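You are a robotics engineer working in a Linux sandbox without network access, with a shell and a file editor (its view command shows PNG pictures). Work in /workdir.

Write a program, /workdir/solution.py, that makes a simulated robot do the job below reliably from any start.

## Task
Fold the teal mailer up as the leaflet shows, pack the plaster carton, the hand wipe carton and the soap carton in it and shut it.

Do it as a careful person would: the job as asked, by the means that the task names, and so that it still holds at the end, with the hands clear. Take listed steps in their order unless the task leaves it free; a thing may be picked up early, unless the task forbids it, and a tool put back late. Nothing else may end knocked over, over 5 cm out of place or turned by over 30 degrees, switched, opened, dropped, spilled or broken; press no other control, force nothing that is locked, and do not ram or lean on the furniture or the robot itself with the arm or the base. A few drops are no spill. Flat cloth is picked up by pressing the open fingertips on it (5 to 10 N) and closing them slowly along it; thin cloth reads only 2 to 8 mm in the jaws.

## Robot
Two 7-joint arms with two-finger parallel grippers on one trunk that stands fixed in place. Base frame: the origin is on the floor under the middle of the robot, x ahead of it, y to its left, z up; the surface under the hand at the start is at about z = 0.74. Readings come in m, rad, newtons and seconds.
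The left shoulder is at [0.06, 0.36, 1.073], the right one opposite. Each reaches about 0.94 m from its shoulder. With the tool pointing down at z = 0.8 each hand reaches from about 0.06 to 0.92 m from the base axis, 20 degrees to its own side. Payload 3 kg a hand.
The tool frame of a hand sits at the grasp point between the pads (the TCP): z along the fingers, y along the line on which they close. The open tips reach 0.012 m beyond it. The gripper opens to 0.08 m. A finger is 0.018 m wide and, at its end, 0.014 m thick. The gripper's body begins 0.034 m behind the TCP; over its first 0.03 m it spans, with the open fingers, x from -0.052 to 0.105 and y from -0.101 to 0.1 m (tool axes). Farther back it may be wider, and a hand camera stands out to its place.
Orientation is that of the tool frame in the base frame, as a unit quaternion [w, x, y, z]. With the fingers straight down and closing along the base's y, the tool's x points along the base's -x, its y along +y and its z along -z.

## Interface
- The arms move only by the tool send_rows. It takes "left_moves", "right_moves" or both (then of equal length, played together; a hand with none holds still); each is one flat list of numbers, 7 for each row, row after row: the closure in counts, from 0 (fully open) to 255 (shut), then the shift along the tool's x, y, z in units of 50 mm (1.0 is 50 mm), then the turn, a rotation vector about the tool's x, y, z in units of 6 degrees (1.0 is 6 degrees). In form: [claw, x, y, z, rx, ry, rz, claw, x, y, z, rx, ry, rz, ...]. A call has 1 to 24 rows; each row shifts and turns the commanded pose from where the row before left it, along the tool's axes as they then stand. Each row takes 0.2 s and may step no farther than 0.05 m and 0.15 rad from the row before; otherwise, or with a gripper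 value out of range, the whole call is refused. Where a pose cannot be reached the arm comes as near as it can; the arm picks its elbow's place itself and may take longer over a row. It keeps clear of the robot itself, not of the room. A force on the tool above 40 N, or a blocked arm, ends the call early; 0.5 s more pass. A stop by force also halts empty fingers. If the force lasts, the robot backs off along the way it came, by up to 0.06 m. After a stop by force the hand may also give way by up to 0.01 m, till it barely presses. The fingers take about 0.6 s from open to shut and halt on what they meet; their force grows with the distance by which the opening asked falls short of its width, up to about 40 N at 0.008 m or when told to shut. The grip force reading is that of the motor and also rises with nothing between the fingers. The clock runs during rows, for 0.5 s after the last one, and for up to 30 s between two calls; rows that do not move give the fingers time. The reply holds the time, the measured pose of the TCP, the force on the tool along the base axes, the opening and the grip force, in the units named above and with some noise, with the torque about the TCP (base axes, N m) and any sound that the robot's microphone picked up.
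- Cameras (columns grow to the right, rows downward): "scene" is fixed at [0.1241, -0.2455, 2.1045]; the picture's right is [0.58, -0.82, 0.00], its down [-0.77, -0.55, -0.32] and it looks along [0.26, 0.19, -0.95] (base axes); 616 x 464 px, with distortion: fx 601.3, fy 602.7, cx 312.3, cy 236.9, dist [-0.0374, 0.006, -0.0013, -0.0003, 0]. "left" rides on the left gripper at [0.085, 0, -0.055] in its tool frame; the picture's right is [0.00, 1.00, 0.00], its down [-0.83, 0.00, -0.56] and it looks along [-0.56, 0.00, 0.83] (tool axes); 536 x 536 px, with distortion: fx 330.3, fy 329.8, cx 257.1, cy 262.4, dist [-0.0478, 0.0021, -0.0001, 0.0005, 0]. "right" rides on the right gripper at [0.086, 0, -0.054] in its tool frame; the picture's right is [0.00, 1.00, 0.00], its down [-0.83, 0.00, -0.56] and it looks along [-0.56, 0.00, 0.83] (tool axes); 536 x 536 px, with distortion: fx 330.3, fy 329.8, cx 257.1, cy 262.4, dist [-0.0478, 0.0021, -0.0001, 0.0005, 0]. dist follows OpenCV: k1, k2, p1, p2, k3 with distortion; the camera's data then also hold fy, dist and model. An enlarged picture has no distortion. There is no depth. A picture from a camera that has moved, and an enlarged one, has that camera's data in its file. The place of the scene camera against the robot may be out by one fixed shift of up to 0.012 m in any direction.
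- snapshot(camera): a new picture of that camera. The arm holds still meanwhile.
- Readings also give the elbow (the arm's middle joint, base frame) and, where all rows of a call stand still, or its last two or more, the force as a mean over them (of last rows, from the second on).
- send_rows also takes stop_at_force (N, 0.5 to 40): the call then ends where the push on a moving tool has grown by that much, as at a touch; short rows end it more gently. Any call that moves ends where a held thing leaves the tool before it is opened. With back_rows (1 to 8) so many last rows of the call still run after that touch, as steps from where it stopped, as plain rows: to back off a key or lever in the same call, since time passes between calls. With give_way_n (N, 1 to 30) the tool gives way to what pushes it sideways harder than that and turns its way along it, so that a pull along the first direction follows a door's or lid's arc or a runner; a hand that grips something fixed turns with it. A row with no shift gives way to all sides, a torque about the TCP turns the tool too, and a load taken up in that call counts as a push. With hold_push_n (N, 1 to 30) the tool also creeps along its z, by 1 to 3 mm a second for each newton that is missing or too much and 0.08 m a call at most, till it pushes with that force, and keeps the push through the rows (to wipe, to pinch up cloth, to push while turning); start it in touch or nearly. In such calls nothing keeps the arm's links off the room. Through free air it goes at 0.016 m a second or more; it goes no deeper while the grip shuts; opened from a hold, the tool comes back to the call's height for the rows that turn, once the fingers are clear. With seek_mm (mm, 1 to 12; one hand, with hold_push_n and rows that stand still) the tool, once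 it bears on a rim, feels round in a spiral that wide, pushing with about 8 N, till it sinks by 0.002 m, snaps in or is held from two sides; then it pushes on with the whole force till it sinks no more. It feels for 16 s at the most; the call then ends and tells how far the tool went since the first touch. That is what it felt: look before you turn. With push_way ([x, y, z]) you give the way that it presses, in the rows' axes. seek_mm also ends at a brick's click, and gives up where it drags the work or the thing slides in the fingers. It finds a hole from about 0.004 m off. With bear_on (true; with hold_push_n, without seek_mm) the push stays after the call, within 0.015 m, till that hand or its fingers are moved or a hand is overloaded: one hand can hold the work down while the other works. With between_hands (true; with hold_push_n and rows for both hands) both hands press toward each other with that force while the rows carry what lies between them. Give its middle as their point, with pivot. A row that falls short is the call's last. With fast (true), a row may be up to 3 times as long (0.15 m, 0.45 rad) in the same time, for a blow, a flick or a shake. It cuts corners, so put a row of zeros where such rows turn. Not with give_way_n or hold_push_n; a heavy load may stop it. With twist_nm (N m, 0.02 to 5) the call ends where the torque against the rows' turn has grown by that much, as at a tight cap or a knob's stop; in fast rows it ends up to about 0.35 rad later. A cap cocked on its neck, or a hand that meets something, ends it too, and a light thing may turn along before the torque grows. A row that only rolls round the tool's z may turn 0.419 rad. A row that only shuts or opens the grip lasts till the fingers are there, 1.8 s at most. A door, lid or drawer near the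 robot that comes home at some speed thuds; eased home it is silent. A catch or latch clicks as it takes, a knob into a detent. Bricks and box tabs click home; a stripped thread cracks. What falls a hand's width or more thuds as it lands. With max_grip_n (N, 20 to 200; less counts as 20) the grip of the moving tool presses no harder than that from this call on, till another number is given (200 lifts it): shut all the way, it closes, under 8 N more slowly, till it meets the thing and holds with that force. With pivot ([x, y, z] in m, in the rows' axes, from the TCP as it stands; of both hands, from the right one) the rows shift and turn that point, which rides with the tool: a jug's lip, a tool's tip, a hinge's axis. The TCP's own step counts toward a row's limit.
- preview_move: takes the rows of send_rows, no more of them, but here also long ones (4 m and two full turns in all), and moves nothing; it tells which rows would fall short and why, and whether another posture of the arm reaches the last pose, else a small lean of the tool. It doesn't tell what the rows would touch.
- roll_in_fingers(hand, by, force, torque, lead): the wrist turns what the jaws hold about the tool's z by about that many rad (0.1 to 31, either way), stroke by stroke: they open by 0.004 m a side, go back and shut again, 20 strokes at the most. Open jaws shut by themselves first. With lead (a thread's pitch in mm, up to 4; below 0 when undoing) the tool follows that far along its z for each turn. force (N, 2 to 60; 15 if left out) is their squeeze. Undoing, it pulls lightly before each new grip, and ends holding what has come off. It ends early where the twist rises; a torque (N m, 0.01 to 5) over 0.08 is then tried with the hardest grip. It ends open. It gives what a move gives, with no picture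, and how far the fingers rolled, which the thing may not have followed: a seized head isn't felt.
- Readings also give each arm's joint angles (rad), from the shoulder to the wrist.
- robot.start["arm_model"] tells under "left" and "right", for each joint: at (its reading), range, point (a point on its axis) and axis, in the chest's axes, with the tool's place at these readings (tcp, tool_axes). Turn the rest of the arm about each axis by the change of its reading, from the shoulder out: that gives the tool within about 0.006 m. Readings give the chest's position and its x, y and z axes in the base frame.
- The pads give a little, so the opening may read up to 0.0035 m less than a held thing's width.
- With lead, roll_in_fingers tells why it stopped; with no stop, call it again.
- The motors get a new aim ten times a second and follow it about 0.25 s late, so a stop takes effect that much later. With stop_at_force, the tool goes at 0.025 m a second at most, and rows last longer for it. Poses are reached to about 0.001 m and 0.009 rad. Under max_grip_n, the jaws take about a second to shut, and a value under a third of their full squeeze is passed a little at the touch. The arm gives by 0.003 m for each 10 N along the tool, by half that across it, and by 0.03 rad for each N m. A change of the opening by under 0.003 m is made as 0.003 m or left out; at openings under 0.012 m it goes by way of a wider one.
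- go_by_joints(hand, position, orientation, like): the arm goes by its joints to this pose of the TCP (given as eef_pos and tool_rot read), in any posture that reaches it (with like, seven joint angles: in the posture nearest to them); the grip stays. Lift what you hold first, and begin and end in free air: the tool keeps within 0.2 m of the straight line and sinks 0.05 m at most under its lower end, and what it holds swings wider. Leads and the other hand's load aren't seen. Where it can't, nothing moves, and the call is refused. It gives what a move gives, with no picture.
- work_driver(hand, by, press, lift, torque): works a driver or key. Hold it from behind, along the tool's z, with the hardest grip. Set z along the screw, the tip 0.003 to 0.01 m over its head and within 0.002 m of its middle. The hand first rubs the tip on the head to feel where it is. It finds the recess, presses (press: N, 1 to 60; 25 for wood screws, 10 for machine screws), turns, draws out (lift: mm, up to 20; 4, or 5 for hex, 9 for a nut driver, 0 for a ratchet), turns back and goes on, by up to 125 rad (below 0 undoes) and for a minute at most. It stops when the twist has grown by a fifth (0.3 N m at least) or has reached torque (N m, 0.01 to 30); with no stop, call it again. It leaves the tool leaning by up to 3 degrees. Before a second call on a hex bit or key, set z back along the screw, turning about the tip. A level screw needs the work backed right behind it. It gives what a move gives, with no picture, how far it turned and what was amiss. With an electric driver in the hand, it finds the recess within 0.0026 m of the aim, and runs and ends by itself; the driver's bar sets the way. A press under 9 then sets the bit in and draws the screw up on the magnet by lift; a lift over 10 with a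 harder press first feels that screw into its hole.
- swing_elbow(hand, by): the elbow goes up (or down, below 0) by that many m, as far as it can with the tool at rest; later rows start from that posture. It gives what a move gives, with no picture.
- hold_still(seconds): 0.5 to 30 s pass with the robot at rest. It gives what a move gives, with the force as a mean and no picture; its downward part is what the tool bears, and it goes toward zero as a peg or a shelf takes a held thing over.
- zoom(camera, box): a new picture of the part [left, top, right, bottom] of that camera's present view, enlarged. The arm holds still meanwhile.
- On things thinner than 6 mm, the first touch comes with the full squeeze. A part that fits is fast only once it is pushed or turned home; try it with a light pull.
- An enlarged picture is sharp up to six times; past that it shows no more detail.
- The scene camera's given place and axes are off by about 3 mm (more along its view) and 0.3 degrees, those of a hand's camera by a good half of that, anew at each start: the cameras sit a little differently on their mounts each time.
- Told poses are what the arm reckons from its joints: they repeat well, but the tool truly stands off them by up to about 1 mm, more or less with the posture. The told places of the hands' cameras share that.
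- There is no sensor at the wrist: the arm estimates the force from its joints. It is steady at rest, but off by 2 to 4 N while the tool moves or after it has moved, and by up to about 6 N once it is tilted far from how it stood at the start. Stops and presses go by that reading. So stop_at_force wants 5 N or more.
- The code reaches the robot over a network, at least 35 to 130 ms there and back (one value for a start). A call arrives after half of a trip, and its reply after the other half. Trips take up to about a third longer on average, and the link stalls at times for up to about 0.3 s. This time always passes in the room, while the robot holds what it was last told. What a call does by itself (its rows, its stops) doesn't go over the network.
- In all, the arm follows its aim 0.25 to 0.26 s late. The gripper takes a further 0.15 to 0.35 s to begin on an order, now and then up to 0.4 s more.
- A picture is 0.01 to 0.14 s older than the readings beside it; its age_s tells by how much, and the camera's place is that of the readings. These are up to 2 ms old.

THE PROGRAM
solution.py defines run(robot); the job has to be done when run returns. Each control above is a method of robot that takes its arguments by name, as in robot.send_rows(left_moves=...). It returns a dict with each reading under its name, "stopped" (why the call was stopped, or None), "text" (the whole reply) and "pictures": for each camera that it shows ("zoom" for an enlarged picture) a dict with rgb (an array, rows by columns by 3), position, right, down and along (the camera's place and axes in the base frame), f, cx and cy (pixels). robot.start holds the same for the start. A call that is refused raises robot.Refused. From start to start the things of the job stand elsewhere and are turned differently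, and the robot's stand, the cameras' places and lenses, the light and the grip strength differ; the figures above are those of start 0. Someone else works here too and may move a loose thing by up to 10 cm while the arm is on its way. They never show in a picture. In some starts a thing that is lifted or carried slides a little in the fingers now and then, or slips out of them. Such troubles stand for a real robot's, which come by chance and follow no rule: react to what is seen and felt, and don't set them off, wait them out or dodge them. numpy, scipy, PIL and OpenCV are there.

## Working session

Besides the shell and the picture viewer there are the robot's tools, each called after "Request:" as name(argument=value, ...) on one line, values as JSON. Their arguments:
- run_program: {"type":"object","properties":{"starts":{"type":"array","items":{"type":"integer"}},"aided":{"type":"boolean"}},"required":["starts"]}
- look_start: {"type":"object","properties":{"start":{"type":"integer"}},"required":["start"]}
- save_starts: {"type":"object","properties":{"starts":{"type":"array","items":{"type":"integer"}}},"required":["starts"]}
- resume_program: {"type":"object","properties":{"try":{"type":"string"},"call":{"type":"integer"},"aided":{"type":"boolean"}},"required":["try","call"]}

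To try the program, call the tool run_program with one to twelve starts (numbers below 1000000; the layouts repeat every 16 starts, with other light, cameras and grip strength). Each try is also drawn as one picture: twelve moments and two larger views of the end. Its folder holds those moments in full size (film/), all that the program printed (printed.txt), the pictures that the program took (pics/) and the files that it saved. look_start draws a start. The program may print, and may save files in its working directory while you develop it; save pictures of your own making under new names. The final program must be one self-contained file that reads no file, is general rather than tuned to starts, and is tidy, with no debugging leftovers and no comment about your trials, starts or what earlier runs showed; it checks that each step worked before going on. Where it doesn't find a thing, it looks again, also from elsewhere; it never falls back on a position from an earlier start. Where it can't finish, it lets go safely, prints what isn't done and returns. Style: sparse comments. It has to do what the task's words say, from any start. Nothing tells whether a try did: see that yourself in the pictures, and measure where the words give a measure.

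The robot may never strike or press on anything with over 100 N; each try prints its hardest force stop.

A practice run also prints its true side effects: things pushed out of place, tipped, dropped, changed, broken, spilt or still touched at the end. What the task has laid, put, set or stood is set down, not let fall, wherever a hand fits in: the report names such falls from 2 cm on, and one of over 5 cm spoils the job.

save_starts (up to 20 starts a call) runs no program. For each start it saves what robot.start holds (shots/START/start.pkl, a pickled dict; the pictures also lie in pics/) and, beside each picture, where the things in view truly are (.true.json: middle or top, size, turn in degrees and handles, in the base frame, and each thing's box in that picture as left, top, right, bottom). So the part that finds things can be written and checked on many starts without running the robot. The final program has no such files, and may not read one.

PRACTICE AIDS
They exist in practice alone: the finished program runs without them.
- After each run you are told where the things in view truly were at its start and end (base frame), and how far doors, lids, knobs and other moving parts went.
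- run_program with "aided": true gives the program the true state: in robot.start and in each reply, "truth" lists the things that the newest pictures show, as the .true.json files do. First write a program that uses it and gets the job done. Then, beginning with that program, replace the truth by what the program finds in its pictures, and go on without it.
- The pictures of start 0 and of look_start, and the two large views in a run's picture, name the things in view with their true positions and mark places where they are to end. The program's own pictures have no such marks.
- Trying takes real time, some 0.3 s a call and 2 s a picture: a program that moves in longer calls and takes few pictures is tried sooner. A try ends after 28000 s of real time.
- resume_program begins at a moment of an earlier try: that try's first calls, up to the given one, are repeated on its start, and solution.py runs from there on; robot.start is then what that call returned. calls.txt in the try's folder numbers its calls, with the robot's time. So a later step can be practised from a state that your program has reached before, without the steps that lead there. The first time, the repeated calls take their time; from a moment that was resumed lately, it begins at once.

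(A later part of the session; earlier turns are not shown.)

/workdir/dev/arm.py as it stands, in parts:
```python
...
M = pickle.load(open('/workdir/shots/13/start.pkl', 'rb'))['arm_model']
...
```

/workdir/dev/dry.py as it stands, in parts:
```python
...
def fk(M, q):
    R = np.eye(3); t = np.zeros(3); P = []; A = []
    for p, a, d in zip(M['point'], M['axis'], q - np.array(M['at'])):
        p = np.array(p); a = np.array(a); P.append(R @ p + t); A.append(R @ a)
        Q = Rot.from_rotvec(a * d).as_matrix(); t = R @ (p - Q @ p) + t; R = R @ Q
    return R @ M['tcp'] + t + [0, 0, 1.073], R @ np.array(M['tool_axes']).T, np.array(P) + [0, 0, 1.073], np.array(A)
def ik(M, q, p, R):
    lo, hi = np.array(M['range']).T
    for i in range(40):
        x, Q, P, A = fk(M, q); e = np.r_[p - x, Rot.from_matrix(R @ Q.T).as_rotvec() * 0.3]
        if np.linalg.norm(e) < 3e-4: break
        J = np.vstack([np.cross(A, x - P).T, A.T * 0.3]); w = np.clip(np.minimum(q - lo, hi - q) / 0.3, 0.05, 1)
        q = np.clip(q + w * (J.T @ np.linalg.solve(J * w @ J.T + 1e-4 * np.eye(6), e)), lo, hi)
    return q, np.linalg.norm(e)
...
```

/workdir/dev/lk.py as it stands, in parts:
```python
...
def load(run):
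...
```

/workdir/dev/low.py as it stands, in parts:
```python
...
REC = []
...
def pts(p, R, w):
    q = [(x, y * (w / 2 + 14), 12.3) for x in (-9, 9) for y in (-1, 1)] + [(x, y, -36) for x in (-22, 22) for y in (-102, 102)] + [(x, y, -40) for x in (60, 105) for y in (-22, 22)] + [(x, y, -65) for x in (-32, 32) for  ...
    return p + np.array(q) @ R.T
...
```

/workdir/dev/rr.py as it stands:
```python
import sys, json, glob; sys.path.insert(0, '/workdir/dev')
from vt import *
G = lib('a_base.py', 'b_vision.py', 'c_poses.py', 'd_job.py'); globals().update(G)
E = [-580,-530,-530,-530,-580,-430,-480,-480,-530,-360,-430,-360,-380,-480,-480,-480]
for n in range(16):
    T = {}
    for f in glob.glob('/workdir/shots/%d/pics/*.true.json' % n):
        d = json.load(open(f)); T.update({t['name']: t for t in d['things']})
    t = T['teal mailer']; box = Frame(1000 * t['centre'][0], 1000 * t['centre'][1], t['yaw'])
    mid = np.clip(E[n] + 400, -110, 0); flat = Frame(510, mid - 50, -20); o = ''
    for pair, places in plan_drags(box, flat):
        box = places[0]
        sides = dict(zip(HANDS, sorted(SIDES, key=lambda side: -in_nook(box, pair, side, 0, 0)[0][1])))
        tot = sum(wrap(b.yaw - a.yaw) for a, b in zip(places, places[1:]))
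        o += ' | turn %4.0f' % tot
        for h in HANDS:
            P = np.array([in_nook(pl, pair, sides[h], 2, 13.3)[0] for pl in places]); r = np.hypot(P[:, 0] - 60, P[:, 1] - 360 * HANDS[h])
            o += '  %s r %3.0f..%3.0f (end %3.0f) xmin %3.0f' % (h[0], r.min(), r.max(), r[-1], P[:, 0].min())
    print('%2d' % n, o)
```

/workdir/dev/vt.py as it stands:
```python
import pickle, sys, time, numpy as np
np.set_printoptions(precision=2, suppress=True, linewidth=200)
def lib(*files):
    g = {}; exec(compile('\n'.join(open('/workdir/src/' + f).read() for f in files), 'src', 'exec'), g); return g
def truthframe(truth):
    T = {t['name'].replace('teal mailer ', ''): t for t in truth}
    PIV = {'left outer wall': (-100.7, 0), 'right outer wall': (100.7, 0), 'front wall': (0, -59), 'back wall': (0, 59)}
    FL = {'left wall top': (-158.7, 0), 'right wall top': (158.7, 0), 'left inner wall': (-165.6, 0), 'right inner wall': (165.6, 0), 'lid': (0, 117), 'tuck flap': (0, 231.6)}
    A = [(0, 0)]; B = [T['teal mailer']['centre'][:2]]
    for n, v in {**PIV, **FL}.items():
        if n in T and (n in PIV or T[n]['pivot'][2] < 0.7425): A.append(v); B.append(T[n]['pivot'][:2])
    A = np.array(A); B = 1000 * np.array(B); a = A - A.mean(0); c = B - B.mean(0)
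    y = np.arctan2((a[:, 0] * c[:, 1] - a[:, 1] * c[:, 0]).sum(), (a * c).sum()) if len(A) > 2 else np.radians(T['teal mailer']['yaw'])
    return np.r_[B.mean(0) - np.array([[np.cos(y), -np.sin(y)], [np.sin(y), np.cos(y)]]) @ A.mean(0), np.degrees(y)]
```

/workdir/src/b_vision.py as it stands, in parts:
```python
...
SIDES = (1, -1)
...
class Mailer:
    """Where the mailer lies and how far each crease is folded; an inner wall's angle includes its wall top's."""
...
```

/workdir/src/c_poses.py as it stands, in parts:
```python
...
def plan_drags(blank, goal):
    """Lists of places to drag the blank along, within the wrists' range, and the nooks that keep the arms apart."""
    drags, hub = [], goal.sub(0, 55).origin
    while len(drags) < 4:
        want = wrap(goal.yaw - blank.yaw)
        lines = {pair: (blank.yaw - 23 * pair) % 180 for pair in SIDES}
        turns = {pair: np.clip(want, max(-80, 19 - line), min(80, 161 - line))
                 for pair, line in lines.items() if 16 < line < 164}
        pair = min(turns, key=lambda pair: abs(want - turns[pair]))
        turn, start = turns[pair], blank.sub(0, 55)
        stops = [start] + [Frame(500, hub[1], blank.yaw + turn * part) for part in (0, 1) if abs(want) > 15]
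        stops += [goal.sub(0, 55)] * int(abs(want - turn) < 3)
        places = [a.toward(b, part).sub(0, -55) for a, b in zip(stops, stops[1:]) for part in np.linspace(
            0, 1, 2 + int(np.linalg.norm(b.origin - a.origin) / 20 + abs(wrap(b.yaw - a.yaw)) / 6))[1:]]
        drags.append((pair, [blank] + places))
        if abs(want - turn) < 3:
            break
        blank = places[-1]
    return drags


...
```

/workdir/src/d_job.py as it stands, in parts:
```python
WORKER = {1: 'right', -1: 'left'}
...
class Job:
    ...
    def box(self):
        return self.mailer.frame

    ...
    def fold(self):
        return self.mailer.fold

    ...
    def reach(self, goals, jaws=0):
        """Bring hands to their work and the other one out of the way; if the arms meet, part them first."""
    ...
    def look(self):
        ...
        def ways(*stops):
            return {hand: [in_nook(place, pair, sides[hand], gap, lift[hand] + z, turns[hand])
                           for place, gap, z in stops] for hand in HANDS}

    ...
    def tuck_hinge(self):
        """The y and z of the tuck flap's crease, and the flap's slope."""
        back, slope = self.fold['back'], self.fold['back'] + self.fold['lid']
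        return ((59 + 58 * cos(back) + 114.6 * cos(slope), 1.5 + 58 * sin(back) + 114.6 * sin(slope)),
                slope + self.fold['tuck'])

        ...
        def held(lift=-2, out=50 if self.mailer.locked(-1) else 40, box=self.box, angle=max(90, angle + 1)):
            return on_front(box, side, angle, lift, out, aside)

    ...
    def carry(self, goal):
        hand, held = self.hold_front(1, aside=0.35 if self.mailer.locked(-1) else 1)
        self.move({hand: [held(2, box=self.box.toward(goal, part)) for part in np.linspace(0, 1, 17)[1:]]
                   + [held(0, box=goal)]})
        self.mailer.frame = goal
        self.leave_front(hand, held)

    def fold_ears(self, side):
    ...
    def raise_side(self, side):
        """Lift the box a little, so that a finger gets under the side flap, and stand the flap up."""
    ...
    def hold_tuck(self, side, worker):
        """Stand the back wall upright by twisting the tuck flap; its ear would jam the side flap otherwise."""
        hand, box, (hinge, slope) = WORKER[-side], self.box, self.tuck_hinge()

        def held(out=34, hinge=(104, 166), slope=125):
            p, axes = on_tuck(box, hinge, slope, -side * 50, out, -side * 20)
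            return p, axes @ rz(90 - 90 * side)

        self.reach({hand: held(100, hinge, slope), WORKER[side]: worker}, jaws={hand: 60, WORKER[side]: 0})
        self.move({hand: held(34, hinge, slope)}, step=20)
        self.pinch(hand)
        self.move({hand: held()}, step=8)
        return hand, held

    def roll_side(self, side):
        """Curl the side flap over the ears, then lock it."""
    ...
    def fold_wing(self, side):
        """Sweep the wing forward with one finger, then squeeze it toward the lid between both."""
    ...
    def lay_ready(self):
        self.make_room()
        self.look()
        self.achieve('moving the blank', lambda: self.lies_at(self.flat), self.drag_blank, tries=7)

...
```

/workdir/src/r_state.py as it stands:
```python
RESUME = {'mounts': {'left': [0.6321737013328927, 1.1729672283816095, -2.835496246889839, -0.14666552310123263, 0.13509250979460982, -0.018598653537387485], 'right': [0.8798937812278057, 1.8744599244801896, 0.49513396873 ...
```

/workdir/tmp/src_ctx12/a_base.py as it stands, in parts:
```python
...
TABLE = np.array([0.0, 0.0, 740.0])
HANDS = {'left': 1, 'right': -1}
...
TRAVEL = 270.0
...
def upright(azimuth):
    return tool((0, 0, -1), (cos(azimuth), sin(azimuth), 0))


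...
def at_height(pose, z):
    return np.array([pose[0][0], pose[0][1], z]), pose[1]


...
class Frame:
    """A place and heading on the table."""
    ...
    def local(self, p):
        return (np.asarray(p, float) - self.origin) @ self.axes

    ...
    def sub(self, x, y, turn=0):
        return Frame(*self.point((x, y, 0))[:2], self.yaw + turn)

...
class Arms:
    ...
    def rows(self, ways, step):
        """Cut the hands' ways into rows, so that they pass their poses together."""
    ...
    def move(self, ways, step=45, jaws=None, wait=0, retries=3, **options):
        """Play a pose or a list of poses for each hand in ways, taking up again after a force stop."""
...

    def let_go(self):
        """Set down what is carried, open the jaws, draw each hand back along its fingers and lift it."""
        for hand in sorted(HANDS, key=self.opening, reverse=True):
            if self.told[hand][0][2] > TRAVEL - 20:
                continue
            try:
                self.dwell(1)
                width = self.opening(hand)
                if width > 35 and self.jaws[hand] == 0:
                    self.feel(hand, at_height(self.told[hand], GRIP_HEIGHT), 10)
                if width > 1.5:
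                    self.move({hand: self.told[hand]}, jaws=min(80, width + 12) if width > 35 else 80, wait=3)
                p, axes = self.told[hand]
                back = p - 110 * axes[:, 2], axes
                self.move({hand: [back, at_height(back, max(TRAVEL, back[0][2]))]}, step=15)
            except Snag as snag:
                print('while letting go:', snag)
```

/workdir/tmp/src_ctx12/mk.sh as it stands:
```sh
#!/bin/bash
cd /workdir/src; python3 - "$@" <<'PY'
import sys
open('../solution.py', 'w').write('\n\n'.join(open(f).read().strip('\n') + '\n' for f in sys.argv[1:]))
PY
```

```bash
cd /workdir; cat > dev/reach.py <<'E'
"""reach.py X Y: joint margins of all poses of the facing stages."""
import sys; sys.path.insert(0, '/workdir/dev')
from vt import *
import arm
from dry import fk
G = lib('a_base.py', 'b_vision.py', 'c_poses.py', 'd_job.py'); globals().update(G)
LOG = []
class A(Arms):
    def __init__(s): s.told = {h: (np.array([450, 300 * g, 300.]), upright(100 * g)) for h, g in HANDS.items()}; s.jaws = dict.fromkeys(HANDS, 0); s.clicked = True
    def pose(s, h): return s.told[h]
    def force(s, h): return np.zeros(3)
    def opening(s, h): return 3
    def dwell(s, t): pass
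    def elbows_out(s): pass
    def send(s, ways, **o):
        s.clicked = True; fr = sys._getframe(1)
        while fr.f_code.co_name in ('call', 'send', 'move', 'hop', 'dwell', 'pinch', 'press', 'reach'): fr = fr.f_back
        for h, w in ways.items(): LOG.extend((fr.f_code.co_name, h, p) for p in w[::3] + w[-1:]); s.told[h] = w[-1]
def go(x, y, tuck=33):
    j = Job.__new__(Job); j.arms = A(); j.move, j.hop = j.arms.move, j.arms.hop; j.mailer = Mailer(Frame(x, y, -90)); LOG.clear()
    j.fold.update({'front': 86, 'back': 68, 'lid': -27, 'tuck': tuck})
    for s in SIDES: j.fold_ears(s)
    for s in SIDES: j.raise_side(s); j.roll_side(s)
    for s in SIDES: j.fold_wing(s)
    j.carry(Frame(510, -30, -20))
    out = {}; q = dict.fromkeys(HANDS)
    for name, h, (p, R) in LOG:
        q[h], e, m = arm.ik(h, (p + TABLE) / 1000, R, 50, q[h]); P = fk(arm.M[h], q[h])[2]; d = 1000 * (np.linalg.norm(P[5] - P[1]) + e)
        if e > 0.002: q[h] = None
        o = out.setdefault((name, h), [999, 0, 9, 0]); o[0] = min(o[0], d); o[1] = max(o[1], d); m[3] = 9
        if m.min() < o[2]: o[2:] = m.min(), m.argmin() + 1
    print(x, y, ' | '.join('%s %s %d..%d m%d=%.2f' % (n, h[0], o[0], o[1], o[3], o[2]) for (n, h), o in out.items() if o[0] < 400 or o[1] > 670 or o[2] < 0.3), flush=True)
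for a in sys.argv[1:]: go(*eval(a))
E
for a in 530,-110 510,-85 530,0 510,0 500,-85; do python3 dev/reach.py $a & done; wait; for d in runs/102_*; do grep -h " B=\| L=\| T=" $d/looks.txt | head -8 | tail -3 | cut -c1-90 | tr '\n' ';'; echo; done
```

```text
500 -85 hold_front l 364..553 m2=0.54 | hold_front r 314..569 m2=0.50 | fold_ears r 314..498 m2=0.57 | fold_ears l 378..534 m7=0.13 | leave_front r 318..403 m2=0.74 | raise_side l 370..469 m2=0.67 | raise_side r 340..387 m2=0.71 | hold_tuck l 414..685 m2=0.61 | hold_tuck r 331..374 m2=0.82 | roll_side r 376..422 m2=0.77
530 0 hold_front l 370..579 m2=0.49 | hold_front r 357..582 m2=0.49 | fold_ears r 365..533 m2=0.54 | leave_front l 385..528 m2=0.68 | fold_ears l 365..533 m7=0.38 | leave_front r 385..467 m2=0.69 | raise_side l 384..443 m2=0.69 | raise_side r 367..444 m2=0.68 | hold_tuck l 382..682 m2=0.62 | hold_tuck r 358..405 m2=0.80
510 -85 hold_front l 370..561 m2=0.53 | hold_front r 323..578 m2=0.49 | fold_ears r 324..504 m2=0.56 | fold_ears l 386..541 m7=0.16 | leave_front r 326..411 m2=0.73 | raise_side l 379..475 m2=0.66 | raise_side r 349..394 m2=0.71 | hold_tuck l 420..694 m2=0.59 | hold_tuck r 341..384 m2=0.81 | roll_side r 385..430 m2=0.76
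510 0 hold_front l 352..562 m2=0.52 | hold_front r 338..564 m2=0.51 | fold_ears r 348..520 m5=0.53 | leave_front l 370..528 m2=0.68 | fold_ears l 348..520 m7=0.30 | leave_front r 370..454 m2=0.70 | raise_side l 366..430 m2=0.70 | raise_side r 349..431 m2=0.69 | hold_tuck l 367..664 m2=0.65 | hold_tuck r 339..387 m2=0.81 | roll_side r 390..466 m2=0.75 | roll_side l 390..471 m2=0.75
530 -110 hold_front l 372..580 m2=0.50 | hold_front r 330..601 m2=0.45 | fold_ears r 339..511 m2=0.54 | fold_ears l 415..562 m7=0.22 | leave_front r 333..415 m2=0.73 | raise_side r 367..400 m2=0.70 | hold_tuck l 449..720 m2=0.48 | hold_tuck r 363..405 m2=0.80
look@364 t760 (541 -32 -90.9) L=-3 T=42 rw=88 q0.94 2s;look@394 t828 (510 -30 -20.8) L=-9 T=47 q0.86 2s;look@402 t845 (511 -26 -20.0) L=31 q0.91 2s;
look@329 t654 (538 4 -86.8) L=-4 T=44 rw=92 q0.93 2s;look@359 t719 (511 -29 -20.4) L=-9 T=50 q0.86 2s;look@367 t737 (513 -24 -19.6) L=30 T=47 q0.85 2s;
look@354 t703 (533 -81 -89.5) L=-3 rw=93 q0.93 2s;look@385 t770 (510 -31 -20.3) L=-8 T=47 q0.86 2s;look@393 t788 (512 -28 -20.1) L=31 q0.87 2s;

look@353 t732 (538 -108 -87.8) L=-4 T=41 rw=94 q0.94 2s;look@384 t801 (512 -30 -20.6) L=-9 T=48 q0.86 2s;look@392 t821 (514 -27 -19.9) L=31 q0.88 1s;
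look@351 t681 (547 -115 -87.5) L=-3 T=42 rw=93 q0.94 2s;look@382 t748 (511 -30 -20.5) L=-8 T=47 q0.86 2s;look@390 t766 (511 -28 -20.1) L=30 q0.87 3s;
look@115 t223 (506 -165 339.2) B=31 T=44 q0.94 4s;look@128 t257 (506 -165 339.0) B=72 L=-20 T=31 q0.95 5s;look@140 t283 (531 -111 -90.5) B=69 q0.91 6s;
look@347 t689 (530 -31 -86.7) L=-3 T=43 rw=93 q0.94 2s;look@378 t757 (508 -31 -20.1) L=-8 T=48 q0.86 2s;look@386 t774 (508 -27 -20.2) L=31 q0.86 2s;
```

```bash
cd /workdir; python3 dev/reach.py 522,-75; python3 - <<'E'
import cv2, numpy as np
ims=[cv2.imread('/workdir/shots/%d/pics/000_scene.png'%n) for n in (0,4,1,3)]
ims=[cv2.resize(i,(616,464)) for i in ims]
cv2.imwrite('/workdir/tmp/m.png', np.vstack([np.hstack(ims[:2]),np.hstack(ims[2:])]))
E
```

```text
522 -75 hold_front l 371..571 m2=0.51 | hold_front r 337..586 m2=0.48 | fold_ears r 337..513 m2=0.55 | fold_ears l 391..546 m7=0.22 | leave_front r 341..424 m2=0.72 | raise_side l 387..476 m2=0.66 | raise_side r 359..406 m2=0.70 | hold_tuck l 422..700 m2=0.57 | hold_tuck r 351..394 m2=0.81 | roll_side r 396..444 m2=0.75
```

View /workdir/tmp/m.png

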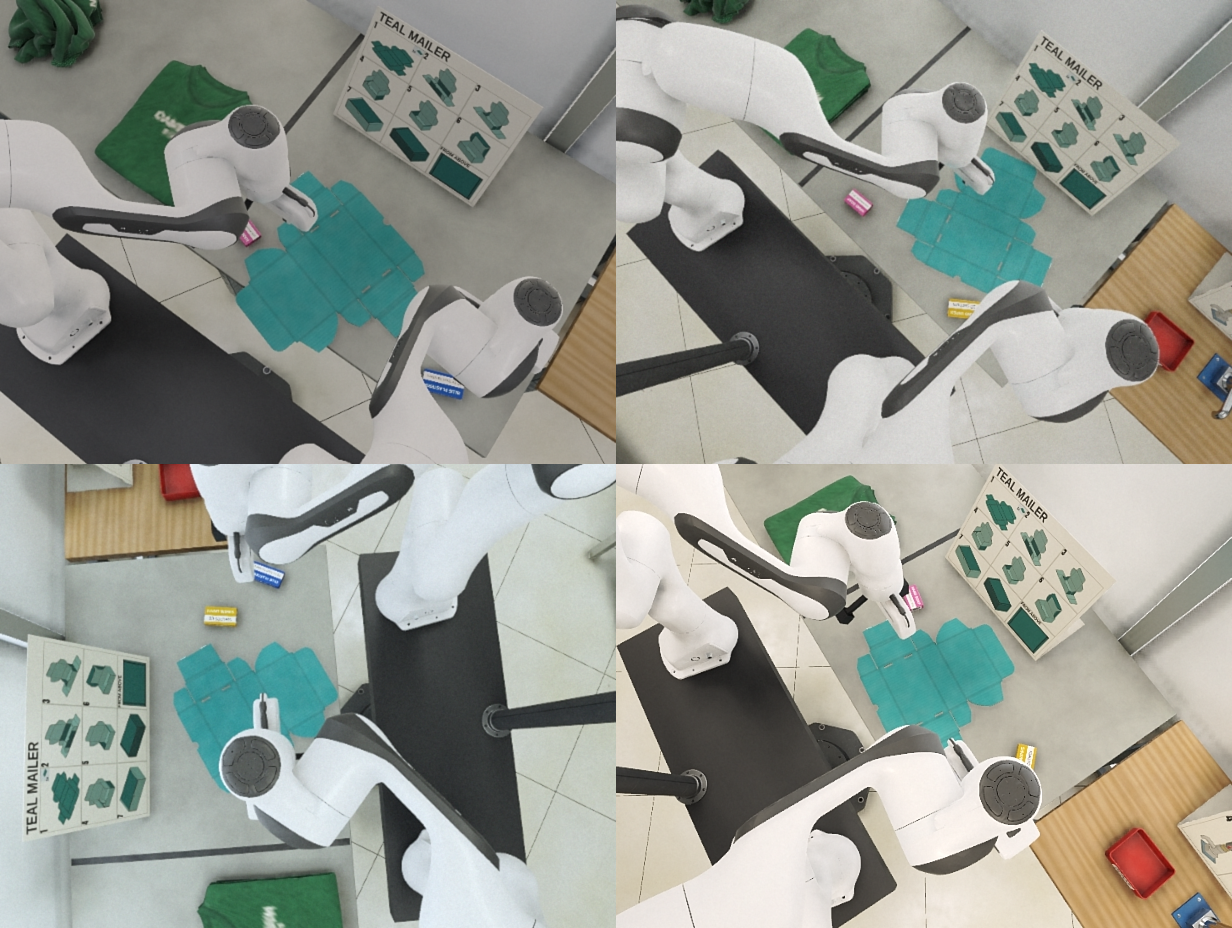

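```bash
cd /workdir; python3 - <<'E'
import json,glob,sys,pickle
sys.path.insert(0,'/workdir/dev')
for f in glob.glob('/workdir/shots/9/pics/*.true.json'):
    print([t for t in json.load(open(f))['things'] if 'shirt' in t['name']])
from vt import *
import cv2
G = lib('a_base.py', 'b_vision.py'); globals().update(G)
E = [-580,-530,-530,-530,-580,-430,-480,-480,-530,-360,-430,-360,-380,-480,-480,-480]
for n in range(16):
    p=pickle.load(open('/workdir/shots/%d/start.pkl'%n,'rb'))['pictures']['scene']; hsv=cv2.cvtColor(p['rgb'],cv2.COLOR_RGB2HSV)
    m=((hsv[...,0]>45)&(hsv[...,0]<75)&(hsv[...,1]>90)).astype(np.uint8); m=cv2.morphologyEx(m,cv2.MORPH_OPEN,np.ones((3,3)))
    v,u=np.nonzero(m)
    if not len(u): print(n,'none'); continue
    d=np.array(p['along'])+np.outer((u-p['cx'])/p['f'],p['right'])+np.outer((v-p['cy'])/p['f'],p['down']); P=1000*(np.array(p['position'])+d*((0.755-p['position'][2])/d[:,2])[:,None])
    k=(P[:,1]<E[n]+1100)&(P[:,1]>E[n]+750); P=P[k]
    print(n,E[n]+800,len(P), len(P) and (np.percentile(P[:,1],0.5).round()-E[n]-800, np.percentile(P[:,0],[0.5,99.5]).round()))
E
cat dev/low.py | head -30
```

```text
[{'name': 'folded staff t-shirt', 'centre': [0.489, 0.588, 0.769], 'size': [0.286, 0.372, 0.02], 'yaw': -89.0, 'tilt': 0, 'foot_top_z': [0.756, 0.781], 'box': [65, 341, 222, 456]}]
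[{'name': 'folded staff t-shirt', 'centre': [0.489, 0.588, 0.769], 'size': [0.286, 0.372, 0.02], 'yaw': -89.0, 'tilt': 0, 'foot_top_z': [0.756, 0.781]}]
[{'name': 'folded staff t-shirt', 'centre': [0.489, 0.588, 0.769], 'size': [0.286, 0.372, 0.02], 'yaw': -89.0, 'tilt': 0, 'foot_top_z': [0.756, 0.781], 'box': [374, -26, 548, 228]}]
0 220 4750 (np.float64(137.0), array([361., 711.]))
1 270 6379 (np.float64(78.0), array([305., 650.]))
2 270 4328 (np.float64(135.0), array([433., 638.]))
3 270 822 (np.float64(199.0), array([348., 689.]))
4 220 3084 (np.float64(80.0), array([457., 641.]))
5 370 6198 (np.float64(130.0), array([357., 706.]))
6 320 6565 (np.float64(70.0), array([406., 657.]))
7 320 2675 (np.float64(140.0), array([358., 692.]))
8 270 5803 (np.float64(33.0), array([380., 648.]))
9 440 4181 (np.float64(16.0), array([317., 646.]))
10 370 1589 (np.float64(189.0), array([405., 526.]))
11 440 1413 (np.float64(61.0), array([359., 691.]))
12 420 1005 (np.float64(85.0), array([412., 489.]))
13 320 8596 (np.float64(82.0), array([380., 694.]))
14 320 3819 (np.float64(183.0), array([400., 749.]))
15 320 8102 (np.float64(50.0), array([383., 676.]))
import sys; sys.path.insert(0, '/workdir/dev')
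from vt import *
G = lib('a_base.py', 'b_vision.py', 'c_poses.py', 'd_job.py'); globals().update(G)
REC = []
class A(Arms):
    def __init__(s): s.told = {h: (np.array([450, 400. * v, 300]), upright(100 * v)) for h, v in HANDS.items()}; s.jaws = dict.fromkeys(HANDS, 0); s.clicked = True; s.n = 0
    def pose(s, h): return s.told[h]
    def force(s, h): s.n += 1; return np.array([0, 0, 30. * s.n])
    def opening(s, h): return s.jaws[h]
    def dwell(s, t): pass
    def elbows_out(s): pass
    def send(s, ways, **o):
        for h, w in ways.items(): REC.extend((h, p, R, s.jaws[h]) for p, R in w); s.told[h] = w[-1]
        s.clicked = True
j = Job.__new__(Job); j.arms = A(); j.move, j.hop = j.arms.move, j.arms.hop
def pts(p, R, w):
    q = [(x, y * (w / 2 + 14), 12.3) for x in (-9, 9) for y in (-1, 1)] + [(x, y, -36) for x in (-22, 22) for y in (-102, 102)] + [(x, y, -40) for x in (60, 105) for y in (-22, 22)] + [(x, y, -65) for x in (-32, 32) for y in (-102, 102)]
    return p + np.array(q) @ R.T
def show(name, f):
    REC.clear(); f(); P = np.vstack([pts(p, R, w) for h, p, R, w in REC]); P = j.box.local(P); P = P[P[:, 2] < 24]
    d = np.linalg.norm(P[:, None, :2] - PATTERN.point[None, :, :2], axis=2).min(1) * (PATTERN.panel_at(P) < 0); P = P[d > 15]
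    print(name, sorted({(int(round(x / 20) * 20), int(round(y / 20) * 20)) for x, y, z in P}), 'zmin', P[:, 2].min().round() if len(P) else '')
j.mailer = Mailer(Frame(510, -100, -20))
for n in ('raise_tuck', 'crease_front', 'fold_front', 'crease_back', 'fold_back'): show(n, getattr(j, n))
j.mailer.frame = Frame(530, -80, -90)
for s in SIDES: show('ears', lambda: j.fold_ears(s))
for s in SIDES: show('raise', lambda: j.raise_side(s)); show('roll', lambda: j.roll_side(s))
for s in SIDES: show('wing', lambda: j.fold_wing(s))
```

```bash
cd /workdir; cat >> dev/low.py <<'E'
REC.clear(); j.fold.update({('outer', -1): 0, ('inner', -1): 0}); j.raise_side(-1); j.roll_side(-1); j.fold_wing(-1); j.fold_ears(-1); P = j.box.local(np.vstack([pts(p, R, w) for h, p, R, w in REC]))
print([(d, P[(-P[:, 0] >= d), 2].min().round()) for d in range(260, 420, 15) if (-P[:, 0] >= d).any()])
E
python3 dev/low.py | tail -1; grep -n "def table_end" -A22 src/b_vision.py
```

```text
[(260, np.float64(7.0)), (275, np.float64(7.0)), (290, np.float64(7.0)), (305, np.float64(7.0)), (320, np.float64(7.0)), (335, np.float64(7.0)), (350, np.float64(7.0)), (365, np.float64(10.0))]
381:def table_end(view, side):
382-    """How far the bare table reaches along y on one side: to its edge or to the tape."""
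383-    ys = side * np.arange(120.0, 680, 2)
384-    pixels = view.project(np.array([[(x, y, 0) for x in range(420, 760, 5)] for y in ys]))
385-    bare = (sample(view.clear, pixels) > 0) & (sample(cv2.dilate(view.blot, np.ones((9, 9))), pixels) == 0)
386-    colours = np.log(sample(view.rgb, pixels) + 0.02)
387-    for k in range(len(ys) - 4):
388-        both = bare[k] & bare[k + 4]
389-        if both.sum() > 40 and np.quantile(np.abs(colours[k + 4] - colours[k])[both].max(axis=1), 0.2) > 0.07:
390-            return ys[k + 3]
391-    return None
```

```bash
cd /workdir; cat dev/ed.py; python3 - <<'E'
import sys; sys.path.insert(0,'dev')
from ed import *
sub('d_job.py', "self.reach({hand: held(100, hinge, slope), WORKER", "self.reach({hand: held(100, hinge, slope + 12), WORKER")
sub('a_base.py', """                p, axes = self.told[hand]
                back = p - 110 * axes[:, 2], axes
                self.move({hand: [back, at_height(back, max(TRAVEL, back[0][2]))]}, step=15)
            except Snag as snag:
                print('while letting go:', snag)""", """                self.withdraw(hand)
            except Snag as snag:
                print('while letting go:', snag)""",
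"""    def let_go(self):
        \"\"\"Set down what is carried, open the jaws, draw each hand back along its fingers and lift it.\"\"\"
""", """    def withdraw(self, hand):
        \"\"\"Draw a hand back along its fingers and lift it; from the edge of its reach, by way of the middle.\"\"\"
        for detour in (0, 30, 30, 30):
            p, axes = self.told[hand]
            inward = np.array([520, 300 * HANDS[hand], p[2]]) - p
            p = p + detour * inward / np.linalg.norm(inward)
            back = p - 110 * axes[:, 2], axes
            try:
                return self.move({hand: [(p, axes), back, at_height(back, max(TRAVEL, back[0][2]))]}, step=15)
            except Snag as snag:
                print('drawing back:', snag)

    def let_go(self):
        \"\"\"Set down what is carried, open the jaws and take the hands away.\"\"\"
""")
E
python3 dev/reach.py 530,-110 530,-110,18; python3 - <<'E'
import sys; sys.path.insert(0,'/workdir/dev')
from vt import *
G = lib('a_base.py'); globals().update(G)
class A(Arms):
    def __init__(s): s.told={'left':(np.zeros(3),np.eye(3))}
print(len(A().rows({'left':[(np.zeros(3),np.eye(3)),(np.array([0,0,30.]),np.eye(3))]},15)['left']))
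E
```

```text
def sub(path, *pairs):
    path = '/workdir/src/' + path; s = open(path).read()
    for a, b in zip(pairs[::2], pairs[1::2]):
        assert s.count(a) == 1, (path, a, s.count(a)); s = s.replace(a, b)
    open(path, 'w').write(s)
def between(path, a, b, new):
    path = '/workdir/src/' + path; s = open(path).read(); i = s.index(a); j = s.index(b, i) if b else len(s); open(path, 'w').write(s[:i] + new + s[j:])
530 -110 hold_front l 372..580 m2=0.50 | hold_front r 330..601 m2=0.45 | fold_ears r 339..511 m2=0.54 | fold_ears l 415..562 m7=0.22 | leave_front r 333..415 m2=0.73 | raise_side r 367..400 m2=0.70 | hold_tuck l 449..696 m2=0.51 | hold_tuck r 363..405 m2=0.80
530 -110 hold_front l 372..580 m2=0.50 | hold_front r 330..601 m2=0.45 | fold_ears r 339..511 m2=0.54 | fold_ears l 415..562 m7=0.22 | leave_front r 333..415 m2=0.73 | raise_side r 367..400 m2=0.70 | hold_tuck l 449..1213 m3=-5.42 | hold_tuck r 363..405 m2=0.80
3
```

```bash
cd /workdir; python3 - <<'E'
import glob,pickle,os
for d in sorted(glob.glob('runs/0[89]*')+glob.glob('runs/10*')):
    if not os.path.exists(d+'/log.pkl'): continue
    try: L=pickle.load(open(d+'/log.pkl','rb'))['looks']
    except Exception as e: continue
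    for l in L:
        f=l.get('found')
        if f and f[3]['outer',1]>20 and f[3]['inner',1]<100:
            F=f[3]; print(d[5:], [round(x) for x in f[:3]], round(F['back']),round(F['lid']),round(F['tuck']),'slope',round(F['back']+F['lid']+F['tuck'])); break
E
```

```text
081_start1 [532, -109, -89] 64 -21 35 slope 78
081_start10 [527, -34, -89] 65 -22 36 slope 78
081_start4 [528, -109, -90] 64 -21 31 slope 75
085_start15 [528, -78, -90] 65 -21 33 slope 76
085_start2 [528, -79, -89] 64 -21 31 slope 75
085_start3 [532, -107, -88] 63 -20 -8 slope 35
086_start19 [526, -110, -89] 64 -21 34 slope 76
086_start22 [531, -79, -89] 65 -22 33 slope 76
086_start23 [523, -33, -90] 66 -23 32 slope 75
086_start28 [530, 2, -88] 66 -23 34 slope 76
091_start120 [537, -108, -90] 64 -21 33 slope 76
091_start125 [535, -78, -87] 64 -21 33 slope 76
091_start126 [530, -78, -89] 64 -21 34 slope 77
091_start141 [529, -82, -90] 65 -22 33 slope 76
092_start1001 [531, -29, -90] 65 -22 35 slope 78
092_start2002 [541, -72, -87] 65 -22 31 slope 75
092_start3003 [528, 2, -89] 65 -23 34 slope 76
092_start4004 [533, -108, -89] 64 -20 31 slope 74
092_start5005 [532, -79, -89] 65 -22 30 slope 73
092_start6006 [531, -78, -90] 64 -21 32 slope 75
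102_start7001 [533, -30, -90] 66 -23 33 slope 76
102_start7003 [531, 3, -89] 64 -22 35 slope 78
102_start7006 [525, -80, -90] 64 -21 34 slope 77
102_start7009 [529, -108, -89] 64 -22 34 slope 76
102_start7011 [534, -108, -89] 64 -23 34 slope 75
102_start7012 [533, -111, -91] 64 -21 32 slope 75
102_start7013 [526, -27, -88] 65 -22 35 slope 77
```

```bash
cd /workdir; python3 - <<'E'
import sys; sys.path.insert(0,'dev')
from ed import *
sub('d_job.py', """        hand, box, (hinge, slope) = WORKER[-side], self.box, self.tuck_hinge()
""", """        hand, box, (hinge, slope) = WORKER[-side], self.box, self.tuck_hinge()
        slope = max(70, slope)
""")
E
cat > src/x_exp.py <<'E'
def EXP(job, spy):
    job.arms.let_go(); job.look(); job.lay_ready(); print('ready', job.box.origin, job.box.yaw)
E
python3 dev/res.py 102_start7007 47; sed -i "s/'n': 47/'n': 55/" src/r_state.py; src/mk.sh a_base.py b_vision.py c_poses.py d_job.py e_run.py r_state.py z_dev.py x_exp.py
```

```text
[46, 47] [655.0264421853366, 26.483354119663446, 84.89637189990009]
```

Request:
resume_program(try="102_start7007", call=55)

```text
start 7007: the program ran to its end; ended at 191 s after 26 calls; force stops 0; side effects: none; picture: runs/104_start7007/film.png
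truly, at the start (base frame, m): teal mailer middle [0.655, 0.027, 0.741], turned 85.0 degrees; plaster carton middle [0.376, -0.29, 0.748], turned -79.0 degrees; teal mailer inside top [0.651, 0.027, 0.743], turned 85.0 degrees; hand wipe carton middle [0.555, -0.274, 0.748], turned -132.0 degrees; soap carton middle [0.409, 0.231, 0.748], turned 110.0 degrees; teal mailer left lid wing middle [0.47, -0.068, 0.741], turned to 0.0 degrees (shut 90.0, open 0.0); teal mailer right back ear middle [0.581, 0.158, 0.741], turned to 0.0 degrees (shut 90.0, open 0.0); teal mailer left back ear middle [0.558, -0.089, 0.741], turned to 0.0 degrees (shut 90.0, open 0.0); teal mailer right outer wall middle [0.667, 0.156, 0.741], turned to -0.0 degrees (shut 90.0, open 0.0); teal mailer left inner wall middle [0.638, -0.167, 0.741], turned to 0.0 degrees (shut 90.0, open 0.0); teal mailer right wall top middle [0.67, 0.188, 0.741], turned to 0.0 degrees (shut 90.0, open 0.0); teal mailer right lid wing middle [0.491, 0.153, 0.741], turned to 0.0 degrees (shut 90.0, open 0.0); teal mailer right inner wall middle [0.673, 0.22, 0.741], turned to 0.0 degrees (shut 90.0, open 0.0); teal mailer left wall top middle [0.64, -0.135, 0.741], turned to 0.0 degrees (shut 90.0, open 0.0); teal mailer back wall middle [0.568, 0.035, 0.741], turned to -0.0 degrees (shut 90.0, open 0.0); teal mailer left outer wall middle [0.643, -0.103, 0.741], turned to -0.0 degrees (shut 90.0, open 0.0)
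truly, at the end (base frame, m): teal mailer middle [0.507, -0.137, 0.742], turned -18.0 degrees; plaster carton middle [0.391, -0.421, 0.748], turned -180.0 degrees; teal mailer inside top [0.508, -0.133, 0.743], turned -18.0 degrees; hand wipe carton middle [0.691, -0.376, 0.748], turned 180.0 degrees; soap carton middle [0.409, 0.231, 0.748], turned 110.0 degrees; teal mailer front wall middle [0.479, -0.22, 0.741], turned to 0.0 degrees (shut 90.0, open 0.0); teal mailer left lid wing middle [0.457, 0.065, 0.742], turned to 0.0 degrees (shut 90.0, open 0.0); teal mailer lid middle [0.562, 0.029, 0.741], turned to 0.0 degrees (shut 90.0, open 0.0); teal mailer tuck flap middle [0.588, 0.107, 0.741], turned to 0.0 degrees (shut 90.0, open 0.0); teal mailer left back ear middle [0.417, -0.016, 0.742], turned to 0.0 degrees (shut 90.0, open 0.0); teal mailer right front ear middle [0.597, -0.258, 0.742], turned to 0.1 degrees (shut 90.0, open 0.0); teal mailer left front ear middle [0.362, -0.18, 0.742], turned to 0.1 degrees (shut 90.0, open 0.0); teal mailer back wall middle [0.535, -0.053, 0.742], turned to -0.0 degrees (shut 90.0, open 0.0); teal mailer right outer wall middle [0.63, -0.178, 0.742], turned to 0.0 degrees (shut 90.0, open 0.0); teal mailer left outer wall middle [0.384, -0.096, 0.742], turned to 0.0 degrees (shut 90.0, open 0.0); teal mailer right wall top middle [0.661, -0.188, 0.742], turned to -0.1 degrees (shut 90.0, open 0.0)
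truly, parts that move: teal mailer left lid wing turns from 90 (shut) to 0 (open) degrees: 0 at the start, 0 to 0 on the way, 0 at the end; teal mailer right back ear turns from 90 (shut) to 0 (open) degrees: 0 at the start, 0 to 0.1 on the way, 0 at the end; teal mailer left back ear turns from 90 (shut) to 0 (open) degrees: 0 at the start, 0 to 0 on the way, 0 at the end; teal mailer right outer wall turns from 90 (shut) to 0 (open) degrees: -0 at the start, -0 to -0 on the way, 0 at the end; teal mailer left inner wall turns from 90 (shut) to 0 (open) degrees: 0 at the start, 0 to 0.1 on the way, 0.1 at the end; teal mailer right wall top turns from 90 (shut) to 0 (open) degrees: 0 at the start, -0.1 to 0 on the way, -0.1 at the end; teal mailer right lid wing turns from 90 (shut) to 0 (open) degrees: 0 at the start, 0 to 0 on the way, 0 at the end; teal mailer right inner wall turns from 90 (shut) to 0 (open) degrees: 0 at the start, 0 to 0.1 on the way, 0.1 at the end
drawing back: the right hand fell short
ready [ 506.6 -137.4    0. ] -18.204893855439106
```

```bash
cd /workdir; python3 - <<'E'
import sys; sys.path.insert(0,'dev')
from ed import *
sub('c_poses.py', "max(-80, 19 - line)", "max(-80, 23 - line)")
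E
python3 dev/rr.py | head -3; python3 dev/room.py; sh dev/b.sh
```

```text
 0  | turn  -75  l r 502..758 (end 758) xmin 491  r r 295..524 (end 295) xmin 329 | turn  -20  l r 484..523 (end 502) xmin 329  r r 561..623 (end 590) xmin 617
 1  | turn  -80  l r 445..667 (end 667) xmin 401  r r 381..654 (end 381) xmin 438 | turn  -36  l r 667..758 (end 758) xmin 627  r r 295..381 (end 295) xmin 329 | turn  -20  l r 484..523 (end 502) xmin 329  r r 561..623 (end 590) xmin 617
 2  | turn   -8  l r 741..762 (end 758) xmin 667  r r 295..326 (end 295) xmin 329 | turn  -20  l r 484..523 (end 502) xmin 329  r r 561..623 (end 590) xmin 617
0 hs ['p 383 -421 c20', 'h 490 -538 c44', 's 390 188 c46']
1 ph ['p 390 -473 c45', 'h 610 -473 c39', 's 393 213 c48']
2 ph ['p 390 -473 c45', 'h 690 -398 c40', 's 355 201 c62']
3 phs ['p 390 -473 c45', 'h 610 -473 c39', 's 690 238 c36']
4 ps ['p 430 -538 c45', 'h 335 -358 c29', 's 390 158 c35']
5 phs ['p 610 -388 c35', 'h 710 -313 c45', 's 410 278 c34']
6 phs ['p 390 -423 c38', 'h 610 -438 c34', 's 610 288 c44']
7 phs ['p 390 -423 c38', 'h 690 -363 c36', 's 630 288 c44']
8 ph ['p 390 -473 c45', 'h 610 -473 c39', 's 397 225 c19']
9 ph ['p 710 -273 c37', 'h 390 -318 c17', 's 418 295 c22']
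61825 [ 1344  1348 61809 61811] [[ 416.81 -276.8     0.  ]
 [ 463.79 -293.91    0.  ]
 [ 480.   -300.      0.  ]
 [ 480.   -360.      0.  ]] [17.2  31.29 47.5  50.8 ]
10 phs ['p 710 -313 c45', 'h 610 -388 c34', 's 610 338 c44']
11 ph ['p 690 -288 c40', 'h 390 -318 c17', 's 399 323 c20']
40317 [ 1344  1348 40301 40303] [[ 416.81 -276.8     0.  ]
 [ 463.79 -293.91    0.  ]
 [ 480.   -300.      0.  ]
 [ 480.   -360.      0.  ]] [17.2  31.29 47.5  50.8 ]
12 phs ['p 390 -338 c35', 'h 690 -293 c45', 's 410 388 c34']
13 phs ['p 390 -423 c38', 'h 610 -438 c34', 's 390 258 c54']
14 phs ['p 690 -363 c35', 'h 390 -423 c40', 's 610 288 c44']
15 ph ['p 610 -438 c35', 'h 710 -363 c45', 's 409 231 c28']
```

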